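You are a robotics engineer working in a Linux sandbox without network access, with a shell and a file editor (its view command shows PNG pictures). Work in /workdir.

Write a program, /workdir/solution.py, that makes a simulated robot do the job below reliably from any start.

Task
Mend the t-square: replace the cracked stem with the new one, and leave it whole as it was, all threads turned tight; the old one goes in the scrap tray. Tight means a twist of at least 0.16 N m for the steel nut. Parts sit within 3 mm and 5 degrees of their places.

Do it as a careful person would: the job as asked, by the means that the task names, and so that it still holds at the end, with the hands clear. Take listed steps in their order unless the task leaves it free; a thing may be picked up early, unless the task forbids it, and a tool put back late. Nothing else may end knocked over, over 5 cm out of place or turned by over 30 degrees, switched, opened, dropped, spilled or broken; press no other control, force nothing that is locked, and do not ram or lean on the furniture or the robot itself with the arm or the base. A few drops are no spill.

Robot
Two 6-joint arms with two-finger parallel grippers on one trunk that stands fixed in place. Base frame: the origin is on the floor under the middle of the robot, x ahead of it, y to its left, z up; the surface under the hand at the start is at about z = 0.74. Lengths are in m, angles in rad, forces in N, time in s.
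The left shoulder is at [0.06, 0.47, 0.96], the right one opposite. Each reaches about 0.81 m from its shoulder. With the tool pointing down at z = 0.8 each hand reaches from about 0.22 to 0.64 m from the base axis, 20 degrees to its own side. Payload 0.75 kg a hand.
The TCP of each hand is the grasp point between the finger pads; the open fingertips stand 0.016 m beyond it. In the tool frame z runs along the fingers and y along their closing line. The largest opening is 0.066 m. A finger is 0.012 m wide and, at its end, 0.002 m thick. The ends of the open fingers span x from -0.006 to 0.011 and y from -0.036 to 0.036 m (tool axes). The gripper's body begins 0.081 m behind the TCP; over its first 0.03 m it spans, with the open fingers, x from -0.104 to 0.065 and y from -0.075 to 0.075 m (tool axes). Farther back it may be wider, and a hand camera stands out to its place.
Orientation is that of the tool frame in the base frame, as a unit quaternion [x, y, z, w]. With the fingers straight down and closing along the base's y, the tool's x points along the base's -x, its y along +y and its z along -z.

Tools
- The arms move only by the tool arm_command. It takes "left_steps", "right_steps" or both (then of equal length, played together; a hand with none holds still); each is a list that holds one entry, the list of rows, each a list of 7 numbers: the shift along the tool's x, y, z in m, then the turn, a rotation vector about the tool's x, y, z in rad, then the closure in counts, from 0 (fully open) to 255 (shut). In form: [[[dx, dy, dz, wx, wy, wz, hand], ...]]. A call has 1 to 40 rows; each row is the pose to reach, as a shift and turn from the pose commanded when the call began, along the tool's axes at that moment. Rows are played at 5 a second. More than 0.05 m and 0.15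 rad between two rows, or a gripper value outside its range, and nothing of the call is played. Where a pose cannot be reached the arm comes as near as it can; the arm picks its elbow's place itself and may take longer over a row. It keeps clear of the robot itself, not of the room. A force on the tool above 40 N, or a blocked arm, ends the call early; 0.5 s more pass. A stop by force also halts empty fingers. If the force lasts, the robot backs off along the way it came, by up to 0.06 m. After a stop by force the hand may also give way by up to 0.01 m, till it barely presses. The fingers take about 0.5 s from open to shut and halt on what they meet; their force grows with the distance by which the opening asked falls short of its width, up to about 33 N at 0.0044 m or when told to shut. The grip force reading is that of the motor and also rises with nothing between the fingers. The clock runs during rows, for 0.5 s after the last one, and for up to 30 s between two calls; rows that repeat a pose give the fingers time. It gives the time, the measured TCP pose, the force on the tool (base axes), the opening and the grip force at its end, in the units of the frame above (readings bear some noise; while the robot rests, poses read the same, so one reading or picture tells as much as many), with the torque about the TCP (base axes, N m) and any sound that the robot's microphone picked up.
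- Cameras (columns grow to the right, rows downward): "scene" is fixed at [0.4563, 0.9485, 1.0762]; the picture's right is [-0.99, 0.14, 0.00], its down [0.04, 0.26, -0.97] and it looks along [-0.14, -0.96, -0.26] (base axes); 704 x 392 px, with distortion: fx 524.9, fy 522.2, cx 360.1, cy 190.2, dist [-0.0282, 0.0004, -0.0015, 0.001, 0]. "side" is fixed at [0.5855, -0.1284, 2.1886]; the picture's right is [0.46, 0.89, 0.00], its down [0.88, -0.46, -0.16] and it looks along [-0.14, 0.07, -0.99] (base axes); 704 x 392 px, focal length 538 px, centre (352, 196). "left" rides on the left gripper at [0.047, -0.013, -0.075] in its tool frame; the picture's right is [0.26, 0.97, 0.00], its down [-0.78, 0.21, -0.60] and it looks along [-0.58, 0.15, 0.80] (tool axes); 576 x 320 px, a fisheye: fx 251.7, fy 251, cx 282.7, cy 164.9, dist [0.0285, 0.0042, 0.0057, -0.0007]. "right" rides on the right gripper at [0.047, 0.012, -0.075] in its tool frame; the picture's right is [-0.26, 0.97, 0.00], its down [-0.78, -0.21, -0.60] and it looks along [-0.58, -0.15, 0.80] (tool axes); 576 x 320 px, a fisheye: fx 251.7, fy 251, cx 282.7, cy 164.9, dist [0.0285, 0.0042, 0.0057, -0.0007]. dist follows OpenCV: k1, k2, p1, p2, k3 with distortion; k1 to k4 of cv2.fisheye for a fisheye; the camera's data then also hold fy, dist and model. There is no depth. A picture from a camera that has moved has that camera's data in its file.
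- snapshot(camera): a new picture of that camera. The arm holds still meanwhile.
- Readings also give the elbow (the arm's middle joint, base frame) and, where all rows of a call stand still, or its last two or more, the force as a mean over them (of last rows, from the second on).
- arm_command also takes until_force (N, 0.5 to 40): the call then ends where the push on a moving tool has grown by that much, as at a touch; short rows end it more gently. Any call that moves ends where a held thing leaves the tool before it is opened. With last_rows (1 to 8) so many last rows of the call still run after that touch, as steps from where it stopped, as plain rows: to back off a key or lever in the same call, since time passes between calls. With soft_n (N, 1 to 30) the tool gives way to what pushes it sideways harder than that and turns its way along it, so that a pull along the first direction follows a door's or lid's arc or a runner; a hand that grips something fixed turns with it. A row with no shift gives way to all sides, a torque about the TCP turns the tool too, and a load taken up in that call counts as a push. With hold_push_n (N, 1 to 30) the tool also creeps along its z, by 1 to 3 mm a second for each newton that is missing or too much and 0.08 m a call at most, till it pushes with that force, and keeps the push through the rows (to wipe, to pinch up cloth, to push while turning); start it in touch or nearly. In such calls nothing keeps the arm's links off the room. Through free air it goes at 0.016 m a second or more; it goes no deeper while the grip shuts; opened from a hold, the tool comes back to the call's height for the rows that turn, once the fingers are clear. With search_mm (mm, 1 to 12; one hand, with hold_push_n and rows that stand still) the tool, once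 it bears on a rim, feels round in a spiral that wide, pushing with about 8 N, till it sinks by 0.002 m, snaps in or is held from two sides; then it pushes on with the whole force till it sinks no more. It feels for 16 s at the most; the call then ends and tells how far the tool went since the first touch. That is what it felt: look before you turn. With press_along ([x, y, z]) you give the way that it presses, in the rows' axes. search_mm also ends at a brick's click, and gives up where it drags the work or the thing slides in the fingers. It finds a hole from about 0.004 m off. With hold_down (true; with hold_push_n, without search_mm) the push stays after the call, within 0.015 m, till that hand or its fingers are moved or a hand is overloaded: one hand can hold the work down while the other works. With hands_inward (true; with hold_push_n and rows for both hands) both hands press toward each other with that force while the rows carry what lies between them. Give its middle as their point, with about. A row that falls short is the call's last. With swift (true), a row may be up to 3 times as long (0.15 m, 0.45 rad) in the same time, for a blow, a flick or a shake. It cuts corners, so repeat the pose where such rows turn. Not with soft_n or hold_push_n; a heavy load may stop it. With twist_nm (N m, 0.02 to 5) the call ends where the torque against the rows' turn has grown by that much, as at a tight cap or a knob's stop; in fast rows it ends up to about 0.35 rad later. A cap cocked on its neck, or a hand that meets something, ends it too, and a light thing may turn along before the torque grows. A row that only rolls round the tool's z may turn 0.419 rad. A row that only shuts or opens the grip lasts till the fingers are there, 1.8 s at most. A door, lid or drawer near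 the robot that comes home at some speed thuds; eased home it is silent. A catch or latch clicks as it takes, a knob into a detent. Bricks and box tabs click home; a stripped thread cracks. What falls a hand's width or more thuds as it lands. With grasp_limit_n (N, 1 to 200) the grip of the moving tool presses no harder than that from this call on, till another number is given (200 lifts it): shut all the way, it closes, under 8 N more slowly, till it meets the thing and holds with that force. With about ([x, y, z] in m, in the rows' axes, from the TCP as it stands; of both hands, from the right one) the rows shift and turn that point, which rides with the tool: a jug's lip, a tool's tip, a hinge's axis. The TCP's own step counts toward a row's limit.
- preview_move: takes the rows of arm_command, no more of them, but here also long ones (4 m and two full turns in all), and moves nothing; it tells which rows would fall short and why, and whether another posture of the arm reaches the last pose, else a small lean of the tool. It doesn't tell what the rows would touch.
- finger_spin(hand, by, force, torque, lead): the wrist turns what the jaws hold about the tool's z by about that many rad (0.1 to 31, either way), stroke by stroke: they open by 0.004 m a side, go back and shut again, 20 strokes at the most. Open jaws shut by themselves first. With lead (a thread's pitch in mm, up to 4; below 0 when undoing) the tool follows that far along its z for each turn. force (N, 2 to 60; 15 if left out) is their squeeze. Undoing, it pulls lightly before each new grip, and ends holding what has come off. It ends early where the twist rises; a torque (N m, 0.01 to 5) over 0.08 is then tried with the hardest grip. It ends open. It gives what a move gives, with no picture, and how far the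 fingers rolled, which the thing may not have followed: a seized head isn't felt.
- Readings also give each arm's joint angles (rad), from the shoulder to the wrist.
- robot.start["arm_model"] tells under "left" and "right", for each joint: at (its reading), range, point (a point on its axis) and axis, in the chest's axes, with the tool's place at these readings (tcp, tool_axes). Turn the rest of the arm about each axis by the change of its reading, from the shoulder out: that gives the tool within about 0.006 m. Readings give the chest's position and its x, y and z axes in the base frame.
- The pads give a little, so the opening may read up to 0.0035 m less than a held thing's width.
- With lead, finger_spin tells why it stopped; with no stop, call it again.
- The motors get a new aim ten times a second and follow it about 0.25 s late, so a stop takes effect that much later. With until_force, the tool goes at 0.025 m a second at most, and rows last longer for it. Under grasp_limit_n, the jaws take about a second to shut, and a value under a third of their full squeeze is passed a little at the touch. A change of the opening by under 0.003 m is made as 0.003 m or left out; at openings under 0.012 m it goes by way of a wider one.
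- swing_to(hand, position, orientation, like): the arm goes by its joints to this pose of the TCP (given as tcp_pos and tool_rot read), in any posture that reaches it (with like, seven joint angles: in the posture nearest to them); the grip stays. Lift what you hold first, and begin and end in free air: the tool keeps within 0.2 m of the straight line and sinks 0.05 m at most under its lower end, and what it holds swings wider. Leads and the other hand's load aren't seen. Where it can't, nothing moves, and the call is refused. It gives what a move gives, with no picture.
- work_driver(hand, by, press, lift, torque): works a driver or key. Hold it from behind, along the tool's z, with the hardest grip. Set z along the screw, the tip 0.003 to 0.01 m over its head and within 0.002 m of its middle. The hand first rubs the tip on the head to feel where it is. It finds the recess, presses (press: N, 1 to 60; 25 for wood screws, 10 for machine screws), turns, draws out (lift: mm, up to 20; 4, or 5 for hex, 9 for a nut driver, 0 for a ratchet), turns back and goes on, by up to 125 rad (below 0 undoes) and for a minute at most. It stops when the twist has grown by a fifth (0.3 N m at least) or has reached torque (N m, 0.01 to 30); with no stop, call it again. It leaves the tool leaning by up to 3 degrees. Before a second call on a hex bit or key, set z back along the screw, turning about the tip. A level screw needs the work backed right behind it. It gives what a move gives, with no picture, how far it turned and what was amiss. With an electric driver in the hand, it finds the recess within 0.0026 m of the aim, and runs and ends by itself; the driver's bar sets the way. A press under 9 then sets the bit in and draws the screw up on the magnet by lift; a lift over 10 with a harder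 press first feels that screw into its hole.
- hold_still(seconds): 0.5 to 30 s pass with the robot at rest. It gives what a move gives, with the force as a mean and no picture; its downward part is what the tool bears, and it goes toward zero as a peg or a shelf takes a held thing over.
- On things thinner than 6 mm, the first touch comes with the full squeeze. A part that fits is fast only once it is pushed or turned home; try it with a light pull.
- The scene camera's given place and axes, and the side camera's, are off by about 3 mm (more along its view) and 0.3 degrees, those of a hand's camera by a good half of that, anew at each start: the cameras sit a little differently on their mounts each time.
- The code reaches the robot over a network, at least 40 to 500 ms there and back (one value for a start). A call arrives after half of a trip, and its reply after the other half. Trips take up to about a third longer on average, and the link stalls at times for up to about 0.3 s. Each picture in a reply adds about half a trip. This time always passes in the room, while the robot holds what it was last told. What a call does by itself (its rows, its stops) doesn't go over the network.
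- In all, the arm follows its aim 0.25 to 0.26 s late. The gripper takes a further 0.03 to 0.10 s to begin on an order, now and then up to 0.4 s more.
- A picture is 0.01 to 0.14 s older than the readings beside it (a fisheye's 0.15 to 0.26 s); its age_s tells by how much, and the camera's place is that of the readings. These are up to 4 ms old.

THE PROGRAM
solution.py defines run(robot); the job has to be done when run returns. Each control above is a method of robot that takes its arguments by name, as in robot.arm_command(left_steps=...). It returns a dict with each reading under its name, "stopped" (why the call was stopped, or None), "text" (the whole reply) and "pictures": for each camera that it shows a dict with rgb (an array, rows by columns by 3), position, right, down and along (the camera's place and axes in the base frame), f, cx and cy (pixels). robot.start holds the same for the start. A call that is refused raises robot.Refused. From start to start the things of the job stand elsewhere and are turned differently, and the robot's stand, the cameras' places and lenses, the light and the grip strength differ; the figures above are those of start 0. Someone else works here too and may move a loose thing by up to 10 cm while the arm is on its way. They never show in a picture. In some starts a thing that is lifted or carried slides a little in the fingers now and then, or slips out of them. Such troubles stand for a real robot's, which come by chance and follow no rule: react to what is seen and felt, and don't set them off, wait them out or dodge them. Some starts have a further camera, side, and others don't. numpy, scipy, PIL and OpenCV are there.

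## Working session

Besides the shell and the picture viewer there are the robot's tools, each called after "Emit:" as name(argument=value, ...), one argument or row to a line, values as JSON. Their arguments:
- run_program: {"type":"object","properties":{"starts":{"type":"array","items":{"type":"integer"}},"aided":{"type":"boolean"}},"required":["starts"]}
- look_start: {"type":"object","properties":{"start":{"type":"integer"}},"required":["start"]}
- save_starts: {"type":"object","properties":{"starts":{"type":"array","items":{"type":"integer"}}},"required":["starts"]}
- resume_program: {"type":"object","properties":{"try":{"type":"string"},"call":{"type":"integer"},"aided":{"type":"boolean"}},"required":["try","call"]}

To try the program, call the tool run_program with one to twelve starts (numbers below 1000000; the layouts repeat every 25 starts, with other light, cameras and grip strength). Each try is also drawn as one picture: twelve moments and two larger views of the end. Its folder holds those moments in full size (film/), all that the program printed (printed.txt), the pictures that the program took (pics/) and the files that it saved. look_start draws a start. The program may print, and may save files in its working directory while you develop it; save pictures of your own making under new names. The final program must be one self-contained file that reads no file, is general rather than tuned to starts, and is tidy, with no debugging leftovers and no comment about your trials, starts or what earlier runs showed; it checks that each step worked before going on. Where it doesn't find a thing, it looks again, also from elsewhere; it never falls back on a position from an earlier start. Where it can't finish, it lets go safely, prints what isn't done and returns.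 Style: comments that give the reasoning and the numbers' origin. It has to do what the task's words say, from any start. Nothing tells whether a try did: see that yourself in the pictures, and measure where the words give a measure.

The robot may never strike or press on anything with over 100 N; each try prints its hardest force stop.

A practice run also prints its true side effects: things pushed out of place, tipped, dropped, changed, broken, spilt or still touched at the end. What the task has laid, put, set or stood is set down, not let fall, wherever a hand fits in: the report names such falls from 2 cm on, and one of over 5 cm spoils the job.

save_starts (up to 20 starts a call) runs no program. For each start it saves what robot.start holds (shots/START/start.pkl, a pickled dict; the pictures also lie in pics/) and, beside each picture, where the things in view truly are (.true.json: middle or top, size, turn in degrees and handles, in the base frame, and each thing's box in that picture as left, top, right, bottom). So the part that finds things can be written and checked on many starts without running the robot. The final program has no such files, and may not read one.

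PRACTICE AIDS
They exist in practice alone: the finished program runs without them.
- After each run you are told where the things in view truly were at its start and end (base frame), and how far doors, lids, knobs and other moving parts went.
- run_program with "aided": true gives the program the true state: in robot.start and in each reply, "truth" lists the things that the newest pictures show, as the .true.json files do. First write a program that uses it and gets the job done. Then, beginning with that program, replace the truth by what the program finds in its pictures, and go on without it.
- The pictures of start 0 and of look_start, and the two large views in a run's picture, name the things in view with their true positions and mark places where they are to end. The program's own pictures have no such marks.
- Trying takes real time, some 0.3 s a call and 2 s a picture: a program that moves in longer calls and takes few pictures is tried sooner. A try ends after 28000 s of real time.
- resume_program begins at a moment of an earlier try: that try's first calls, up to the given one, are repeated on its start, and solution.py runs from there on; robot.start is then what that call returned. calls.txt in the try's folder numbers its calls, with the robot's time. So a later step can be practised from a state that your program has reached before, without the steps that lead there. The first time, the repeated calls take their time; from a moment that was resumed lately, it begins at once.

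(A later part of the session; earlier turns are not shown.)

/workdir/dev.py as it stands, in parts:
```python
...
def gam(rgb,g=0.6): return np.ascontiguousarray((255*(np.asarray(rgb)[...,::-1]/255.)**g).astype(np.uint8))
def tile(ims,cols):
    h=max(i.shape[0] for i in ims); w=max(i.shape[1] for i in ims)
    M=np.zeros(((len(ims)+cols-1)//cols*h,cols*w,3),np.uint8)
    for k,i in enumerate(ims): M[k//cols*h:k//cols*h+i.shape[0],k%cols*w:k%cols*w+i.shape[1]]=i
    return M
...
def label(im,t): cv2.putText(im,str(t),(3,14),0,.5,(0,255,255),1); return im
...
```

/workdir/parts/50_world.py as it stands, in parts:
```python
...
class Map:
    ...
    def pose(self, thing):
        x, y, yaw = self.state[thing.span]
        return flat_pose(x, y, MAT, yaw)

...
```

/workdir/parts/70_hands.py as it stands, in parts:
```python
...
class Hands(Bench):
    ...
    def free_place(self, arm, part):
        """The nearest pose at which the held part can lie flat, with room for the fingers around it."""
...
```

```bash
        """Takes a hand out of the other's way, to its own side."""
        self.travel(arm, pose((0.34, np.sign(arm.chain.shoulder[1]) * 0.3, MAT + 0.2), downward(0)))

    def find(self, item, near=None):
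        """Searches for a lost thing or part: around a point first, then all over the table."""
        thing = item in self.things
        middle = lambda: apply(self.where(item), item.shape.points.mean(0))[:2]
        near = middle() if near is None else np.array(near)
        # A nut has to be some 25 pixels wide to be told from other things.
        height = 0.24 if thing or item.shape is STEM else 0.11
        around = [near + 0.09 * np.array([np.cos(a), np.sin(a)]) for a in np.arange(6) * np.pi / 3]
        table = [np.array([x, y]) for x in np.arange(0.34, 0.7, 1.1 * height) for y in np.arange(-0.45, 0.46, 0.15)]
        for point in [near] + around + sorted(table, key=lambda p: np.linalg.norm(p - near)):
            # What one picture shows has to show again in a second, aimed straight at it.
            for final in (False, True):
                view = self.look_out(point, height * (0.85 if final else 1))
                if view is None:
                    break
                if not thing and self.jig.known:
                    self.jig.known = self.look(view, self.jig)
                if not (self.spot_thing(view, item, final) if thing else self.spot_part(view, item)):
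                    break
                point = middle()
            else:
                if thing:
                    item.known = True
                else:
                    item.lost = False
                return view
        raise Setback(f"the {item.name} is nowhere to be seen")

    # ---- taking

    @staticmethod
    def holds(arm, part):
        # The pads give, so the opening reads up to 3.5 mm less than the width.
        return -3.5 * MM < arm.opening - part.width < 1.5 * MM

    def see_lying(self, view, part):
        """Where a part lies. What has fallen or been moved (no holder) may not lie level."""
        middle = part.shape.points.mean(0)
        free = leeway(3, 2, middle) if part.holder is None else leeway((2, 2, 0.5), (0.3, 0.3, 2), middle)
        if not self.see(view, part, free):
            raise self.lose(part)

    def see_held(self, view, part):
        """Where a held part is in the fingers: it can slide and swivel between the pads."""
        A = carry_over(inverse(part.place) @ pose(UP * 0.012))
        free = spread(np.array([1.5, 0.5, 1.5]) * MM, np.array([1, 3, 0.7]) * DEG)
        if not self.holds(view.arm, part) or not self.see(view, part, A @ free @ A.T, (1, 3, 8)):
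            raise Setback(f"the {part.name} has slipped in the fingers")

    def gripping(self, part, grip):
        """The tool's pose for a grip (in the part's axes), kept off what lies beside the part."""
        T = self.where(part) @ grip
        tips = apply(T, [(x * MM, side * (part.width / 2 + y * MM), TIP + 0.7 * MM)
                         for x in (-2.6, 3, 8.4) for y in (3, 7, 11) for side in (1, -1)])
        return raised(T, max(0, (MAT + self.height_at(tips, [part])[0] - tips[:, 2]).max() + 0.3 * MM))

    def choose(self, arm, part, grips):
        """The first of some grips that the arm reaches and that leaves the fingers room."""
        for grip in grips:
            T = self.gripping(part, grip)
            if (T[2, 3] - (self.where(part) @ grip)[2, 3] < 4.5 * MM
                    and all(arm.reaches(raised(T, up), self.SPARE / 2) for up in (0, 0.05))):
                return grip
        return None

    def shut_on(self, arm, part):
        arm.jaws(0)
        if not self.holds(arm, part):
            raise Setback(f"the fingers did not get hold of the {part.name}")

    def take_over(self, arm, part, grip):
        """Notes that the part is in the hand. The pads have drawn it to their middle and in line."""
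        self.hand_to(part, arm)
        part.place = nudge(step_of(part.place @ grip) * [1, 0, 1, 1, 1, 0]) @ inverse(grip)

    def take(self, arm, part, grips):
        """Picks a part up by one of some grips, and lifts it straight till it is above the studs."""
        if part.holder is not arm:
            grip = self.choose(arm, part, grips)
            if grip is None:
                raise Setback(f"the {arm.side} hand cannot get at the {part.name}")
            self.travel(arm, raised(self.gripping(part, grip), 0.035))
            arm.jaws(part.width + self.ROOM)
            for _ in range(2):  # once from above, once with the fingers around it
                self.see_lying(self.check(arm, part.holder or self.jig), part)
                part.sure = False
                if arm.tool[2, 3] > self.gripping(part, grip)[2, 3] + 0.01:
                    arm.go(self.gripping(part, grip), speed=0.04)
            arm.settle(self.gripping(part, grip))
            rep(arm, "at " + part.name, self.where(part))  # DEV
            self.shut_on(arm, part)
            self.take_over(arm, part, grip)
        self.lift(arm, part)

    def lift(self, arm, part):
        rise = MAT + STUD_TOP + 0.012 - self.where(part)[2, 3]
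        if rise > 0.003:
            arm.go(raised(arm.tool, rise), speed=0.04)
        self.see_held(self.check(arm, self.jig) if arm is self.left else self.snap(arm), part)

    # ---- setting down

    def level(self, part, position):
        """A level pose at a position, turned as the part is now."""
        return flat_pose(*position, yaw_of(self.where(part)))

    def on_table(self, points, beyond=0.0):
        """Jig, tray and board all stand on the table, and so does whatever lies between them."""
        corners = np.vstack([apply(self.where(thing), thing.shape.points) for thing in self.things])
        hull = cv2.convexHull(corners[:, :2].astype(np.float32))
        return np.array([cv2.pointPolygonTest(hull, (float(x), float(y)), True) > -beyond for x, y in points[:, :2]])

    def free_place(self, arm, part):
        """The nearest pose at which the held part can lie flat, with room for the fingers around it."""
        cell, corner, jig = 3 * MM, np.array([-0.3, -0.3]), self.where(self.jig)
        grid = np.stack(np.meshgrid(*[np.arange(a, 0.36, cell) for a in corner], [0], indexing="ij"), -1)[:, :, 0]
        points = apply(jig, grid.reshape(-1, 3))
        height, taken = self.height_at(points)
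        taken |= ~self.on_table(points)

        def distance(to):
            return cell * cv2.distanceTransform((~to).reshape(grid.shape[:2]).astype(np.uint8), cv2.DIST_L2, 3)

        spots = []
        # On the jig's plate a part stays in view of the studs, which is worth a longer way.
        for base, extra in ((PLATE_TOP, 0), (0, 0.06)):
            free = (distance(taken | (np.abs(height - base) > MM)) > 0.006) & (distance(height > base + MM) > 0.022)
            for yaw in (0, np.pi / 2, -np.pi / 2) if part is self.strip else (0,):
                rim = np.rint(apply(flat_pose(0, 0, 0, yaw), part.shape.points[::3])[:, :2] / cell).astype(int)
                for index in np.argwhere(free[::2, ::2]) * 2:
                    rows, columns = np.clip(index + rim, 0, len(free) - 1).T
                    if free[rows, columns].all():
                        spot = flat_pose(*(corner + index * cell), base, yaw)
                        spots.append((np.linalg.norm((spot - part.home)[:2, 3]) + extra + 0.002 * abs(yaw), spot))
        for _, spot in sorted(spots, key=lambda entry: entry[0]):
            T = jig @ spot if part is self.strip else self.level(part, (jig @ spot)[:3, 3])
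            if all(arm.reaches(raised(T, up) @ inverse(part.place), 2 * self.SPARE) for up in (0, 0.06)):
                return T
        raise Setback(f"there is no free place for the {part.name}")

    def set_aside(self, arm, part):
        T = self.free_place(arm, part)
        holder = self.jig if T[2, 3] > MAT + MM else None
        spot = inverse(self.where(holder)) @ T
        at = lambda gap: raised(self.where(holder) @ spot, gap) @ inverse(part.place)
        arm.go(at(self.where(part)[2, 3] - T[2, 3]))
        if holder is None:
            self.check(arm, self.tray, self.jig)
        arm.go(at(0.012), speed=0.1)
        self.see_held(self.check(arm, self.jig), part)
        for push in (1.0, 1.5, 2.0, 2.5):
            arm.go(at(-push * MM), speed=0.02, free=push == 1.0)
            if self.where(part)[2, 3] < T[2, 3] + 1.0 * MM:
                break
        rep(arm, "set down", T)  # DEV
        self.release(arm, part, holder, spot[2, 3])
        arm.go(raised(arm.tool, 0.035), speed=0.08)
        self.see_lying(self.check(arm, self.jig), part)
        part.sure = True

    def release(self, arm, part, holder, height):
        """Opens the jaws over a support, at `height` in its holder's axes."""
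        arm.jaws(part.width + 0.012)
        self.hand_to(part, holder)
        part.place = flat_pose(*part.place[:2, 3], height, yaw_of(part.place))

    def put_on(self, arm, part, seat):
        """Threads the held part's holes over the studs, lowers it to a height and lets go."""
        def at(height):
            T = self.where(self.jig) @ pose(np.r_[part.home[:2, 3], height])
            return (self.level(part, T[:3, 3]) if part in self.nuts else T) @ inverse(part.place)

        def sunk():
            self.see_held(self.check(arm, self.jig), part)
            S = inverse(self.where(self.jig) @ pose(np.r_[part.home[:2, 3], STUD_TOP])) @ self.where(part); note("   over studs", S[:3, 3] * 1e3, turn_of(S[:3, :3]) / DEG, arm.reply["left_force"])  # DEV
            return MAT + STUD_TOP - self.where(part)[2, 3]

        arm.go(at(STUD_TOP + 0.012))
        for _ in range(8):
            sunk()
            arm.go(at(STUD_TOP + 4.5 * MM), speed=0.03)
            arm.settle(at(STUD_TOP + 4.5 * MM), height=2.2 * MM, point=part.place[:3, 3])
            sunk()
            arm.feel_down(at(STUD_TOP), part.place[:3, 3], 4 * MM)
            depth = sunk()
            if depth < 2 * MM:
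                arm.feel_down(at(STUD_TOP - depth), part.place[:3, 3], 3.5 * MM, stir=1.6 * MM)
                depth = sunk()
            if 0.8 * MM < depth < 2 * MM:
                arm.feel_down(at(STUD_TOP - depth), part.place[:3, 3], 3 * MM)
                depth = sunk()
            if depth > 2 * MM:
                break
            arm.go(raised(arm.tool, 0.01), speed=0.04)
        else:
            raise Setback(f"the {part.name} did not go over the studs")
        for _ in range(6):
            height = self.where(part)[2, 3] - MAT
            if height < seat + 1.0 * MM:
                break
            arm.go(at(max(seat - 1.0 * MM, height - 8 * MM)), speed=0.025, free=False)
            rep(arm, "lowering", self.where(self.jig))  # DEV
        sunk()
        self.release(arm, part, self.jig, seat)
        part.place, part.on_studs = pose(np.r_[part.home[:2, 3], seat]), True

    def recover(self):
        """After a setback: makes sure what the hands still hold, and lifts them clear."""
        for arm in (self.left, self.right):
            for part in self.held_by(arm):
                arm.jaws(0)
                if not self.holds(arm, part):
                    self.lose(part)
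            if not self.held_by(arm) and arm.closure == 255:
                arm.jaws(max(arm.opening + 0.012, 0.03))
            rise = MAT + self.CLEAR - arm.tool[2, 3]
            if rise > 0.003:
                # Straight up by the joints, which also works with the wrist wound to its end.
                arm.follow(arm.line(arm.aim, arm.aim + np.linalg.solve(arm.true_pose(arm.aim)[1], np.r_[UP * rise, 0, 0, 0]), 0.05))
E
git mv -f parts/70_job.py /dev/null 2>/dev/null; mv parts/70_job.py parts_v1/70_job_v2.py
cat > parts/80_job.py <<'E'


# ---------------------------------------------------------------- the job

class Job(Hands):
    STROKE = 5.8  # the last joint's range is 6.1 rad
    THREAD = 6 * MM  # a nut rises this far before it is free, 1 mm a turn
    TRIES = 6

    def __init__(self, robot):
        super().__init__(robot)
        self.slid = pose()  # how far the jig has been drawn from where it stood

    # ---- getting ready

    def survey(self):
        """Measures the arms' play in free air and finds jig, tray and board."""
        for arm in (self.right, self.left):
            arm.go(pose((0.34, np.sign(arm.chain.shoulder[1]) * 0.23, MAT + 0.28), downward(0)))
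            arm.measure_play()
        for thing, y in ((self.jig, 0.05), (self.tray, 0.3), (self.board, -0.3)):
            if not thing.known:
                view = self.find(thing, (0.47, y))
        # When both hands have seen the same thing, they agree on where the other is.
        self.look(self.look_out((0.47, -0.15), 0.2), self.jig)
        self.stand_by(self.right)

    def find_all(self):
        for item in self.things + self.parts:
            if not (item.known or item in self.parts and not item.lost):
                self.find(item)

    def in_reach(self, jig, spare):
        """Whether the left hand gets to both nuts upright, as it must to turn them."""
        places = [apply(jig, nut.home[:3, 3] + UP * up) for nut in self.nuts for up in (0.02, 0.05)]
        return all(self.left.reaches(pose(place, downward(0)), spare) for place in places)

    def bring_jig_near(self):
        """Draws the jig nearer if a nut is out of reach, by the least that will do."""
        jig = self.where(self.jig)
        if self.in_reach(jig, self.SPARE):
            return
        # Drawn sideways at its head, a plate turns about a point 0.7 of its length away.
        pivot = pose((0.21, 0, 0))
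        moves = sorted(((a, x, y) for a in np.arange(-24, 25, 2) * DEG for x in np.arange(-0.1, 0.101, 0.01)
                        for y in np.arange(-0.06, 0.061, 0.01)), key=lambda m: np.hypot(0.21 * m[0], 2 * np.hypot(*m[1:])))
        rim = Shape([box(-47, 327, -102, 102, 0, 1, "plate")]).points  # the plate and 12 mm around it
        for move in moves:
            at = lambda share: jig @ pivot @ flat_pose(share * move[1], share * move[2], 0, share * move[0]) @ inverse(pivot)
            if (self.in_reach(at(1), 2 * self.SPARE) and self.on_table(apply(at(1), rim), 0.05).all()
                    and not any(self.height_at(apply(at(share), rim))[1].any() for share in (0.5, 1))):
                return self.slide_jig(at(1))
        raise Setback("the nuts are out of reach")

    def slide_jig(self, goal):
        """Takes the jig by the two stop blocks at the near end of the head and slides it along the mat."""
        arm, jig = self.left, self.jig
        for part in self.held_by(arm):
            self.set_aside(arm, part)
        goal = inverse(self.where(jig)) @ goal
        grips = [pinch((0, side * 0.058, PLATE_TOP + 4 * MM), -side * np.pi / 2, lean * DEG, 1.5 * MM)
                 for lean in (0, 10, 20, 30) for side in (-1, 1)]
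        grip = next((grip for grip in grips if all(arm.reaches(raised(self.where(jig) @ T @ grip, up), self.SPARE)
                                                   for T in (pose(), goal) for up in (0, 0.07))), None)
        if grip is None:
            raise Setback("the setting jig is out of reach")
        self.travel(arm, raised(self.where(jig) @ grip, 0.035))
        arm.jaws(OPENING)
        for _ in range(2):
            self.check(arm, jig)
            arm.go(self.where(jig) @ grip, speed=0.04)
        arm.settle(self.where(jig) @ grip)
        arm.jaws(0)
        if abs(arm.opening - 0.053) > 0.003:  # the blocks' outer faces are 54 mm apart
            raise Setback("the fingers did not get hold of the setting jig")
        self.check(arm, jig)
        goal = self.where(jig) @ goal
        for _ in range(4):
            before = self.where(jig)
            hold, way = inverse(before) @ arm.tool, gap(before, goal)
            note("slide", way[:2] * 1e3, way[5] / DEG, arm.reply["left_force"], arm.reply["left_ft_torque"], tr("setting jig"))  # DEV
            if np.linalg.norm(way[:2]) < 1.5 * MM and abs(way[5]) < 1.5 * DEG:
                break
            arm.go(goal @ hold, speed=0.025, free=False)
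            self.map.move(jig, arm.tool @ inverse(hold))
            self.map.loosen(jig, 3 * MM, 2 * DEG)
            self.check(arm, jig)
            self.slid = self.where(jig) @ inverse(before) @ self.slid
        arm.jaws(OPENING)
        arm.go(raised(arm.tool, 0.04), speed=0.06)
        self.map.loosen(jig, 1 * MM, 1 * DEG)
        self.check(arm, jig)

    def put_jig_back(self):
        if np.abs(self.slid - pose()).max() > 0:
            self.slide_jig(inverse(self.slid) @ self.where(self.jig))

    # ---- the nuts

    def nut_grips(self, nut):
        """Upright on its axis, the tips 3.5 mm over its underside, the wrist turned as little as will do."""
        straight = self.left.bearing(self.where(nut)) - yaw_of(self.where(nut))
        return [pose(UP * (TIP + 3.5 * MM), downward(straight + a * DEG)) for a in (0, 30, -30, 60, -60, 90)]

    def grip_on_stud(self, nut, start):
        """Winds the open hand to `start` and takes a nut on its stud. Gives its rise over the seat."""
        arm = self.left
        over = lambda: pose(self.where(nut)[:3, 3] + UP * (TIP + 3.5 * MM), downward(heading(arm.tool)))
        away = np.linalg.norm((over() - arm.tool)[:3, 3]) > 0.008
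        if away:
            self.travel(arm, raised(self.where(nut) @ self.nut_grips(nut)[0], 0.025))
        arm.jaws(NUT_WIDTH + 0.012)
        arm.wind(start)
        if away:
            self.check(arm, self.jig)
            arm.go(over(), speed=0.04)
        nut.sure = False
        self.map.loosen(self.jig, 0.7 * MM, 0.3 * DEG)  # turning a nut may shift the jig a little
        seen = self.see(self.check(arm, self.jig), nut, leeway((0.3, 0.3, 1), 0.3))
        rise = float(np.clip((nut.place - nut.home)[2, 3], 0, self.THREAD))
        nut.place = raised(nut.home, rise)
        arm.settle(over(), height=2 * MM)
        arm.jaws(0)
        if not self.holds(arm, nut):
            raise Setback(f"the fingers did not get hold of the {nut.name}") if seen else self.lose(nut)
        return rise

    def remove_nut(self, nut):
        arm, risen, stroke = self.left, 0.0, self.STROKE / (2 * np.pi) * MM
        for _ in range(14):
            if not nut.on_studs:
                break
            rise = self.grip_on_stud(nut, self.STROKE / 2)
            arm.roll(-self.STROKE)
            nut.place = raised(nut.home, min(rise + stroke, self.THREAD))
            # The turns count only as far as the pictures show that the nut has followed.
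            risen = np.clip(risen, rise - MM, rise + MM) + stroke
            note("undo", rise * 1e3, risen * 1e3, tr("steel nut"))  # DEV
            if risen > self.THREAD + 0.8 * MM:
                self.take_over(arm, nut, pose(UP * (TIP + 3.5 * MM), downward(heading(arm.tool) - yaw_of(self.where(nut)))))
        else:
            raise Setback(f"the {nut.name} does not come off")
        self.take(arm, nut, self.nut_grips(nut))
        arm.wind(0)
        self.set_aside(arm, nut)

    def fit_nut(self, nut):
        arm = self.left
        if not nut.on_studs:
            self.take(arm, nut, self.nut_grips(nut))
            self.put_on(arm, nut, NUT_SEAT + self.THREAD)
        for _ in range(14):
            rise = self.grip_on_stud(nut, -self.STROKE / 2)
            # The stop on twist comes late in fast rows, so the last turns are made at half speed.
            free = arm.roll(self.STROKE, rate=0.4 if rise > 1.8 * MM else 0.2, twist_nm=0.1)
            turned = arm.rolled + self.STROKE / 2
            rise -= turned / (2 * np.pi) * MM
            nut.place = raised(nut.home, max(rise, 0))
            rep(arm, "stroke to %.2f" % (rise * 1e3), self.where(self.jig)); note(tr("steel nut"))  # DEV
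            if not free and rise > 2 * MM:
                arm.roll(-min(turned + 0.2, self.STROKE))  # it binds well above its seat: ease it back
            elif not free and turned < self.STROKE - 0.7 and self.tighten(arm):
                break
        else:
            raise Setback(f"the {nut.name} did not come tight")
        arm.jaws(NUT_WIDTH + 0.012)
        arm.go(raised(arm.tool, 0.03))
        self.confirm(nut, 1.5 * MM)

    @staticmethod
    def tighten(arm):
        """Turns a seated nut on in small steps; True if it took more than the 0.16 N m asked for.

        The reading holds about 0.04 N m of the wrist's own friction and 0.025 of noise, so the
        mean of two has to reach 0.28. If the pads slip first, 0.23 still leaves a margin.
        """
        twists, best = [0.0], 0.0
        for _ in range(13):
            arm.roll(0.05)
            twists.append(arm.reply[arm.side + "_ft_torque"][2])
            best = max(best, np.mean(twists[-2:]))
            if best > 0.28:
                break
        note("tighten", twists, tr("steel nut"))  # DEV
        return best > 0.23

    def confirm(self, part, within):
        """Makes sure by a picture that a part sits down on its seat."""
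        if not self.see(self.check(self.left, self.jig), part, leeway((0.5, 0.5, 2), (2, 1, 0.5))):
            raise self.lose(part)
        note("confirm", part.name, (part.place - part.home)[:3, 3] * 1e3)  # DEV
        if np.abs((part.place - part.home)[:3, 3]).max() > within:
            raise Setback(f"the {part.name} is not down on its seat")
        part.place, part.sure = part.home, True

    # ---- strip and stems

    def strip_grips(self):
        """Across the strip's middle, the tips 2.5 mm over its underside; either way round will do."""
        straight = self.left.bearing(self.where(self.strip)) - yaw_of(self.where(self.strip))
        facings = sorted((np.pi / 2, -np.pi / 2), key=lambda a: abs(wrap(a - straight)))
        return [pinch((0, 0, 2.5 * MM), a, lean * DEG, 0) for lean in (0, 12) for a in facings]

    def remove_strip(self):
        self.take(self.left, self.strip, self.strip_grips())
        self.set_aside(self.left, self.strip)

    def fit_strip(self):
        self.take(self.left, self.strip, self.strip_grips())
        # The strip is the same from both ends, so it goes back the way that the hand has it.
        if np.cos(yaw_of(inverse(self.where(self.jig)) @ self.where(self.strip))) < -0.3:
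            self.strip.place = self.strip.place @ flat_pose(0, 0, 0, np.pi)
        self.put_on(self.left, self.strip, STRIP_SEAT)
        self.left.go(raised(self.left.tool, 0.035), speed=0.08)
        self.confirm(self.strip, 2.5 * MM)

    def head_grips(self):
        """Across the shank just behind the head, from where the camera sees both holes.

        The tips go 2 mm past the underside, and the hand leans as far as it must to reach the seat.
        """
        grips = [pinch((49 * MM, 0, STEM_HEIGHT / 2), 0, lean * DEG, 5.5 * MM) for lean in (8, 13, 18, 23)]
        seat = self.where(self.jig) @ self.old.home
        return [grip for grip in grips[:-1] if self.left.reaches(raised(seat, 0.04) @ grip, 0.012)] + grips[-1:]

    def scrap_old_stem(self):
        arm, stem = self.left, self.old
        self.take(arm, stem, self.head_grips())
        # The tail points away from the robot, and the stem's middle goes to the tray's.
        way = 0 if np.cos(yaw_of(self.where(self.tray))) > 0 else np.pi
        at = lambda height: self.where(self.tray) @ flat_pose(0, 0, height, way) @ pose((-0.134, 0, 0)) @ inverse(stem.place)
        # The fingertips stand out below the stem, so it is let go 5 mm over the tray's floor.
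        for height, speed in ((0.065, 0.15), (0.04, 0.08), (0.016, 0.05)):
            arm.go(at(height), speed=speed)
            self.see_held(self.check(arm, self.tray), stem)
        arm.go(at(0.009), speed=0.02)
        rep(arm, "in tray"); note(tr("cracked stem"))  # DEV
        self.release(arm, stem, self.tray, 4 * MM)
        arm.go(raised(arm.tool, 0.12), speed=0.1)
        self.see_lying(self.check(arm, self.tray), stem)
        if (np.abs(apply(stem.place, STEM.points)) > [0.182, 0.067, 0.02]).any():
            raise Setback("the cracked stem does not lie inside the scrap tray")

    def hand_over(self):
        """The right hand fetches the new stem by its tail and holds it out for the left."""
        left, right, stem = self.left, self.right, self.new
        grip = self.head_grips()[0]
        meeting = flat_pose(0.42, 0.15, MAT + 0.07, -np.pi / 2)  # both arms reach it with room to spare
        self.travel(left, pose((0, 0.08, 0.08)) @ meeting @ grip)
        left.jaws(OPENING)
        # Leaning back by 20 degrees, the hand keeps clear of the left one and sees the whole stem.
        self.take(right, stem, [pinch((along * MM, 0, STEM_HEIGHT / 2), np.pi, 20 * DEG, 5.5 * MM) for along in (252, 270, 212)])
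        right.go(self.level(stem, np.r_[self.where(stem)[:2, 3], meeting[2, 3]]) @ inverse(stem.place), meeting @ inverse(stem.place))
        self.see_held(self.snap(right), stem)
        place = stem.place
        for height, shift, angle in ((0.05, 8, 3), (0.02, 2, 1), (0, 1, 1)):
            T = raised(self.where(stem) @ grip, height)
            left.go(T, speed=0.08 if height else 0.04)
            if not self.see(self.snap(left), stem, leeway(shift, angle, (0.08, 0, 0))):
                stem.place = place
                raise Setback("the left hand does not see the new stem")
        left.settle(self.where(stem) @ grip)
        self.shut_on(left, stem)
        self.take_over(left, stem, grip)
        right.jaws(OPENING)
        right.go(raised(right.tool, 0.04))
        self.stand_by(right)

    def fit_new_stem(self):
        arm, stem = self.left, self.new
        if stem.holder is self.right or stem.holder is not arm and self.choose(arm, stem, self.head_grips()) is None:
            self.hand_over()
        self.take(arm, stem, self.head_grips())
        self.put_on(arm, stem, STEM_SEAT)
        arm.go(raised(arm.tool, 0.045), speed=0.08)
        self.confirm(stem, 2.5 * MM)

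    # ---- the whole

    def steps(self):
        first, second = self.nuts
        return [("take off the first nut", lambda: self.remove_nut(first)),
                ("take off the second nut", lambda: self.remove_nut(second)),
                ("take off the clamp strip", self.remove_strip),
                ("lay the cracked stem in the scrap tray", self.scrap_old_stem),
                ("fit the new stem", self.fit_new_stem),
                ("fit the clamp strip", self.fit_strip),
                ("screw the first nut tight", lambda: self.fit_nut(first)),
                ("screw the second nut tight", lambda: self.fit_nut(second))]

    def attempt(self, *actions):
        """Does some actions in a row, and all of them again after a setback. True once they are done."""
        for tries in range(self.TRIES):
            try:
                if tries:
                    self.recover()
                for action in actions:
                    action()
                return True
            except (Setback, self.robot.Refused) as setback:
                print(f"setback: {setback}")
                note("SETBACK", setback)  # DEV
        return False

    def let_go(self):
        """Sets down whatever is still held, and takes both hands away."""
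        for arm in (self.left, self.right):
            for part in self.held_by(arm):
                rest = self.support(part, self.where(part))
                arm.go(raised(arm.tool, MAT + rest + 2 * MM - self.where(part)[2, 3]), speed=0.04, free=False)
                self.release(arm, part, None, MAT + rest)
            self.stand_by(arm)
            arm.jaws(OPENING)

    def work(self):
        undone = self.steps()
        if self.attempt(self.survey):
            checkpoint(self, "survey")  # DEV
            while undone and self.attempt(self.find_all, self.bring_jig_near, undone[0][1]):
                undone.pop(0)
                self.step = 8 - len(undone); checkpoint(self, "s%d" % self.step)  # DEV
        missing = [name for name, _ in undone]
        if not self.attempt(self.let_go if undone else self.find_all, self.put_jig_back):
            missing.append("put the setting jig back")
        if not self.attempt(self.let_go):
            missing.append("take the hands away")
        print("not done: " + "; ".join(missing) if missing else "the t-square is mended")


def run(robot):
    Job(robot).work()
E
python3 - <<'E'
p='/workdir/parts/80_job.py'; s=open(p).read()
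s=s.replace('''        undone = self.steps()
        if self.attempt(self.survey):
            checkpoint(self, "survey")  # DEV
''','''        undone = self.steps()
        resumed = hasattr(self, "step"); undone = undone[getattr(self, "step", 0):]  # DEV
        if resumed: self.survey = lambda: None  # DEV
        if self.attempt(self.survey):
            self.__dict__.pop("survey", None); self.step = 8 - len(undone); checkpoint(self, "s%d" % self.step)  # DEV
''')
open(p,'w').write(s)
p='/workdir/harness.py'; s=open(p).read()
s=s.replace("        main(job)","        job.work()")
open(p,'w').write(s)
E
./build.sh harness.py; cat > t_free.py <<'E'
from t_spot import *
ims=[]
for s in range(25):
    j=Job(R(s)); tr=truth(s)
    if len(tr)<3: tr={**truth(1),**tr}
    for th in j.things: j.map.move(th,tr[th.name]); th.known=True
    t0=time.time(); moved=[]
    def slide(goal): moved.append(gap(j.where(j.jig),goal)); j.map.move(j.jig,goal)
    j.slide_jig=slide
    J0=j.where(j.jig)
    j.bring_jig_near(); line=f'{s} '+(str(moved[0][:2]*1e3)+' %.0f'%(moved[0][5]/DEG) if moved else '')
    arm=j.left
    for part in j.nuts+[j.strip]:
        grips=j.nut_grips(part) if part in j.nuts else j.strip_grips()
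        grip=j.choose(arm,part,grips)
        arm.q=arm.joints_at(raised(j.gripping(part,grip),0.02))
        j.hand_to(part,arm)
        T=j.free_place(arm,part); part.holder,part.place=None,T
        S=inverse(j.where(j.jig))@T; line+=f' | {S[:3,3]*1e3} {yaw_of(S)/DEG:.0f}'
    g=j.choose(arm,j.old,j.head_grips()); line+=' lean %.0f'%(np.arccos(-g[2,2])/DEG) if g is not None else ' NO STEM'
    print(line,'%.1fs'%(time.time()-t0),flush=True)
    im=np.full((220,400,3),255,np.uint8)
    for it,c in [(t,(0,0,0)) for t in j.things]+[(p,(0,0,255)) for p in j.nuts+[j.strip]]+[(j.old,(0,120,200))]:
        for p in apply(j.where(it),it.shape.points): cv2.circle(im,(int((.52-p[1])*400),int((.78-p[0])*400)),0,c)
    ims.append(label(im,s))
cv2.imwrite('v/a.png',tile(ims,5))
E
python3 t_free.py
```

```text
0  | [ 60. -60.  14.] 0 | [60. 60. 14.] 0 | [-72.  60.   0.] 0 lean 8 1.3s
1  | [ 60. -60.  14.] 0 | [60. 60. 14.] 0 | [138.  72.  14.] 90 lean 8 1.2s
2  | [-72. -30.   0.] -0 | [-72.  30.   0.] 0 | [-120.    0.    0.] -0 lean 8 2.6s
3  | [ 60. -60.  14.] 0 | [60. 60. 14.] 0 | [144. -60.  14.] 90 lean 8 1.3sTraceback (most recent call last):
  File "/workdir/t_free.py", line 18, in <module>
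    T=j.free_place(arm,part); part.holder,part.place=None,T
  File "/workdir/parts/70_hands.py", line 200, in free_place
    raise Setback(f"there is no free place for the {part.name}")
dev.Setback: there is no free place for the second nut
```

```bash
cd /workdir && python3 - <<'E'
s=open('t_free.py').read()
s=s.replace("        T=j.free_place(arm,part); part.holder","        try: T=j.free_place(arm,part)\n        except Setback: line+=' FAIL'; part.holder,part.place=None,pose((0,0,0)); continue\n        part.holder")
open('t_free.py','w').write(s)
E
python3 t_free.py
```

```text
0  | [ 60. -60.  14.] 0 | [60. 60. 14.] 0 | [-72.  60.   0.] 0 lean 8 1.3s
1  | [ 60. -60.  14.] 0 | [60. 60. 14.] 0 | [138.  72.  14.] 90 lean 8 1.3s
2  | [-72. -30.   0.] -0 | [-72.  30.   0.] 0 | [-120.    0.    0.] -0 lean 8 2.7s
3  | [ 60. -60.  14.] 0 | [60. 60. 14.] 0 | [144. -60.  14.] 90 lean 8 1.3s
4 [-67.02  23.13] 14 | [ 60. -60.  14.] 0 FAIL FAIL lean 8 20.6s
5  | [ 60. -60.  14.] 0 | [108. -60.  14.] 0 | [   6. -126.    0.] 90 lean 8 1.9s
6 [-14.62  -1.02] 4 | [ 60. -60.  14.] 0 | [108. -66.  14.] -0 | [  -0. -126.    0.] 90 lean 8 2.0s
7  | [ 60. -60.  14.] 0 | [108. -60.  14.] 0 | [   6. -126.    0.] 90 lean 8 1.8s
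8  | [ 60. -60.  14.] -0 | [-72.   6.   0.] -0 | [-72. -78.   0.] -0 lean 8 1.8s
9  | [ 60. -60.  14.] -0 | [-72.  30.   0.] 0 | [144. -60.  14.] 90 lean 8 1.7s
10  | [ 60. -60.  14.] -0 | [-72.  30.   0.] -0 | [144. -72.  14.] 90 lean 8 1.8s
11  | [ 60. -60.  14.] 0 | [-72. -18.   0.] -0 | [ -72. -102.    0.] 0 lean 8 2.2s
12  | [ 60. -60.  14.] 0 | [108. -72.  14.] 0 | [-72. -96.   0.] 0 lean 8 1.9s
13  | [ 60. -60.  14.] -0 | [-72.   6.   0.] -0 | [-72. -78.   0.] -0 lean 8 1.9s
14  | [-72. -30.   0.] 0 | [-72.  30.   0.] 0 | [   0. -126.    0.] 90 lean 8 2.8s
15  | [ 60. -60.  14.] 0 | [-72.  30.   0.] -0 | [144. -60.  14.] 90 lean 8 1.8s
16  | [ 60. -60.  14.] 0 | [108. -60.  14.] 0 FAIL lean 8 16.8s
17  | [ 60. -60.  14.] 0 | [60. 60. 14.] 0 | [144. -60.  14.] 90 lean 8 1.3s
18  | [ 60. -60.  14.] 0 | [-72.  30.   0.] 0 FAIL lean 8 14.7s
19  | [ 60. -60.  14.] 0 | [60. 60. 14.] 0 | [144. -60.  14.] 90 lean 8 1.3s
20  | [ 60. -60.  14.] 0 | [ -66. -108.    0.] -0 | [  12. -126.    0.] 90 lean 8 2.6s
21  | [ 60. -60.  14.] -0 | [60. 60. 14.] -0 | [144. -60.  14.] 90 lean 8 1.2s
22  | [ 60. -60.  14.] -0 | [108. -60.  14.] 0 | [ -6. 126.   0.] 90 lean 8 2.0s
23  | [ 60. -60.  14.] -0 | [-72.  30.   0.] -0 | [-72. 114.   0.] -0 lean 8 2.3s
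24 [-70.    28.55] 18 | [ 60. -60.  14.] 0 | [108. -60.  14.] -0 FAIL lean 8 15.6s
```

View /workdir/v/a.png

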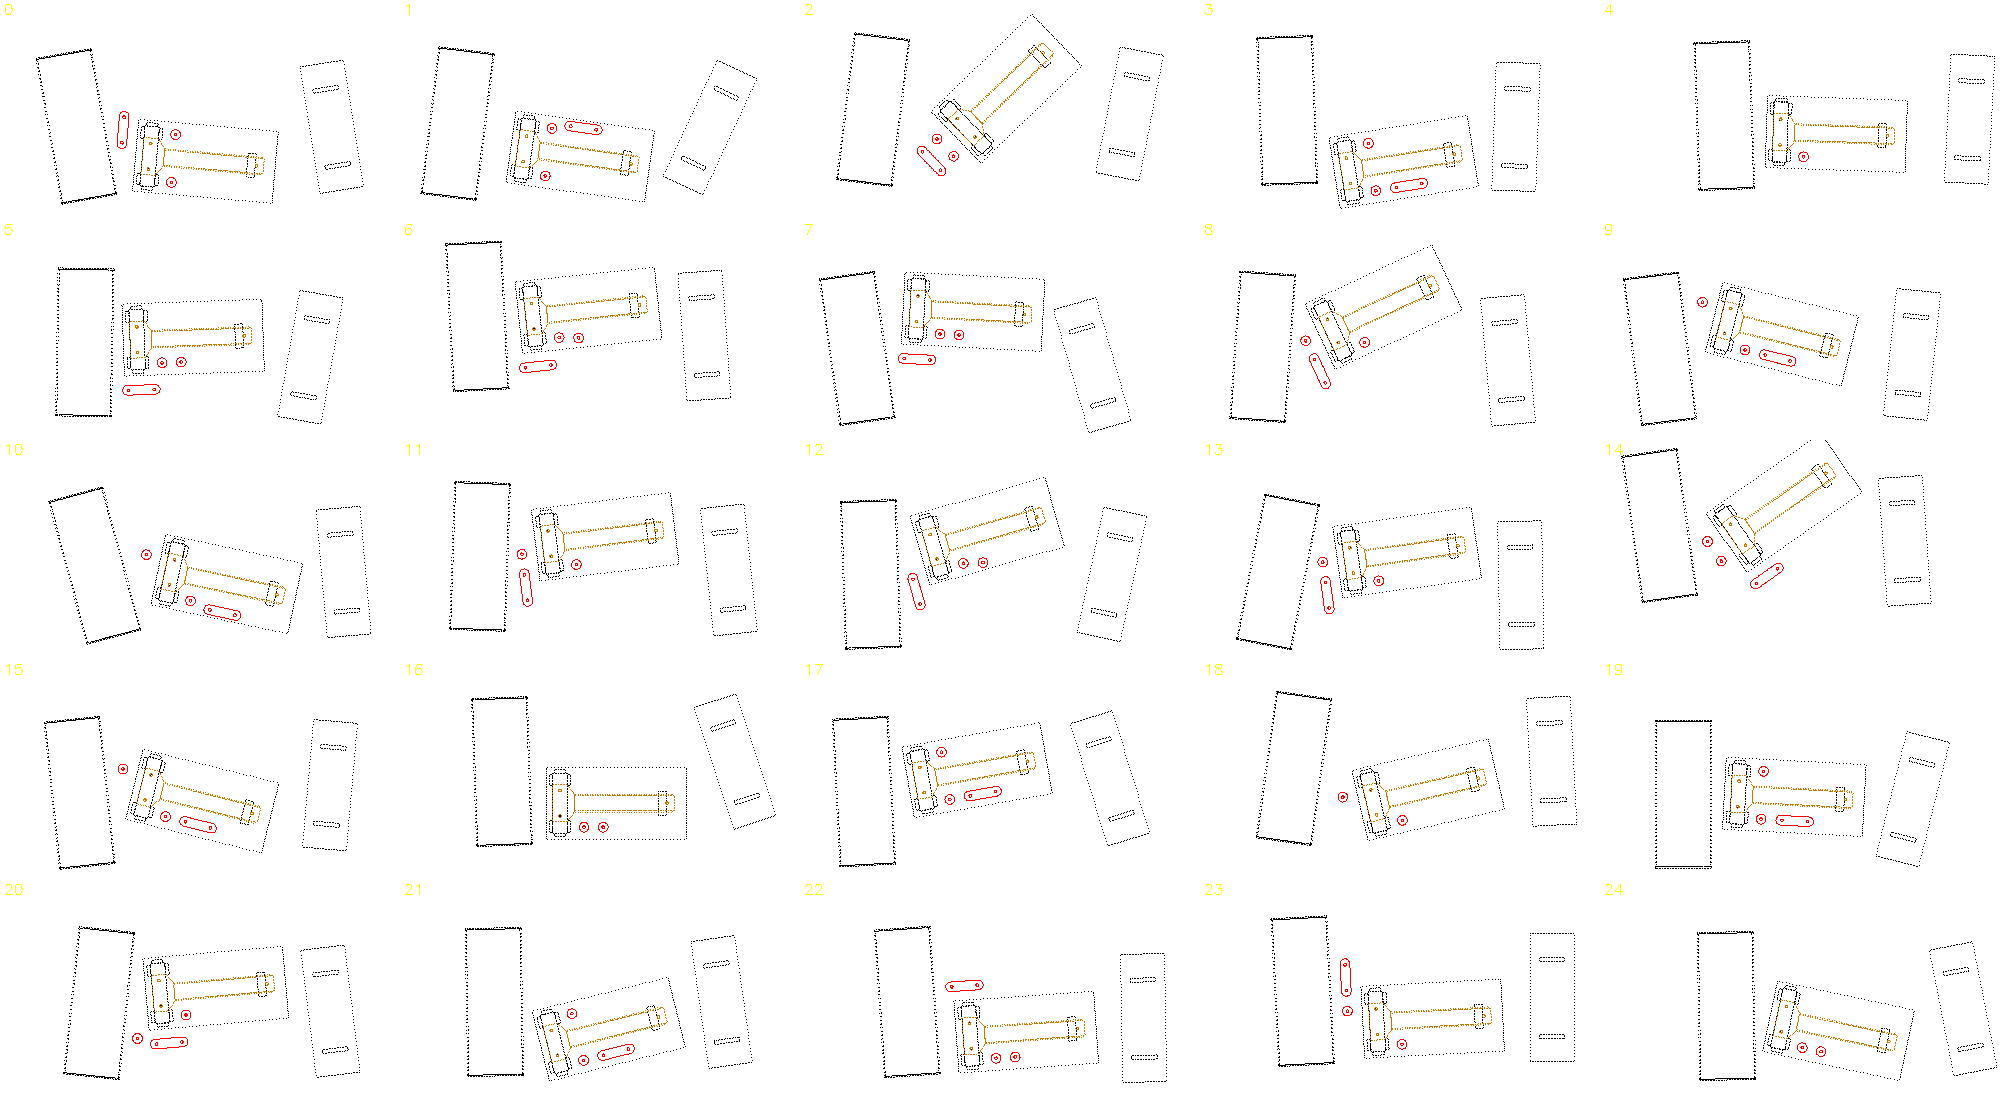

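```bash
cd /workdir && python3 - <<'E'
from dev import *
ims=[]
for s in [4,16,18,24,29,9,14,22,23]:
    d=pickle.load(open(f'shots/{s}/start.pkl','rb'))
    ims.append(label(gam(d['pictures']['left']['rgb'],.8),s))
cv2.imwrite('v/a.png',tile(ims,3))
E
```

```text
(no output)
```

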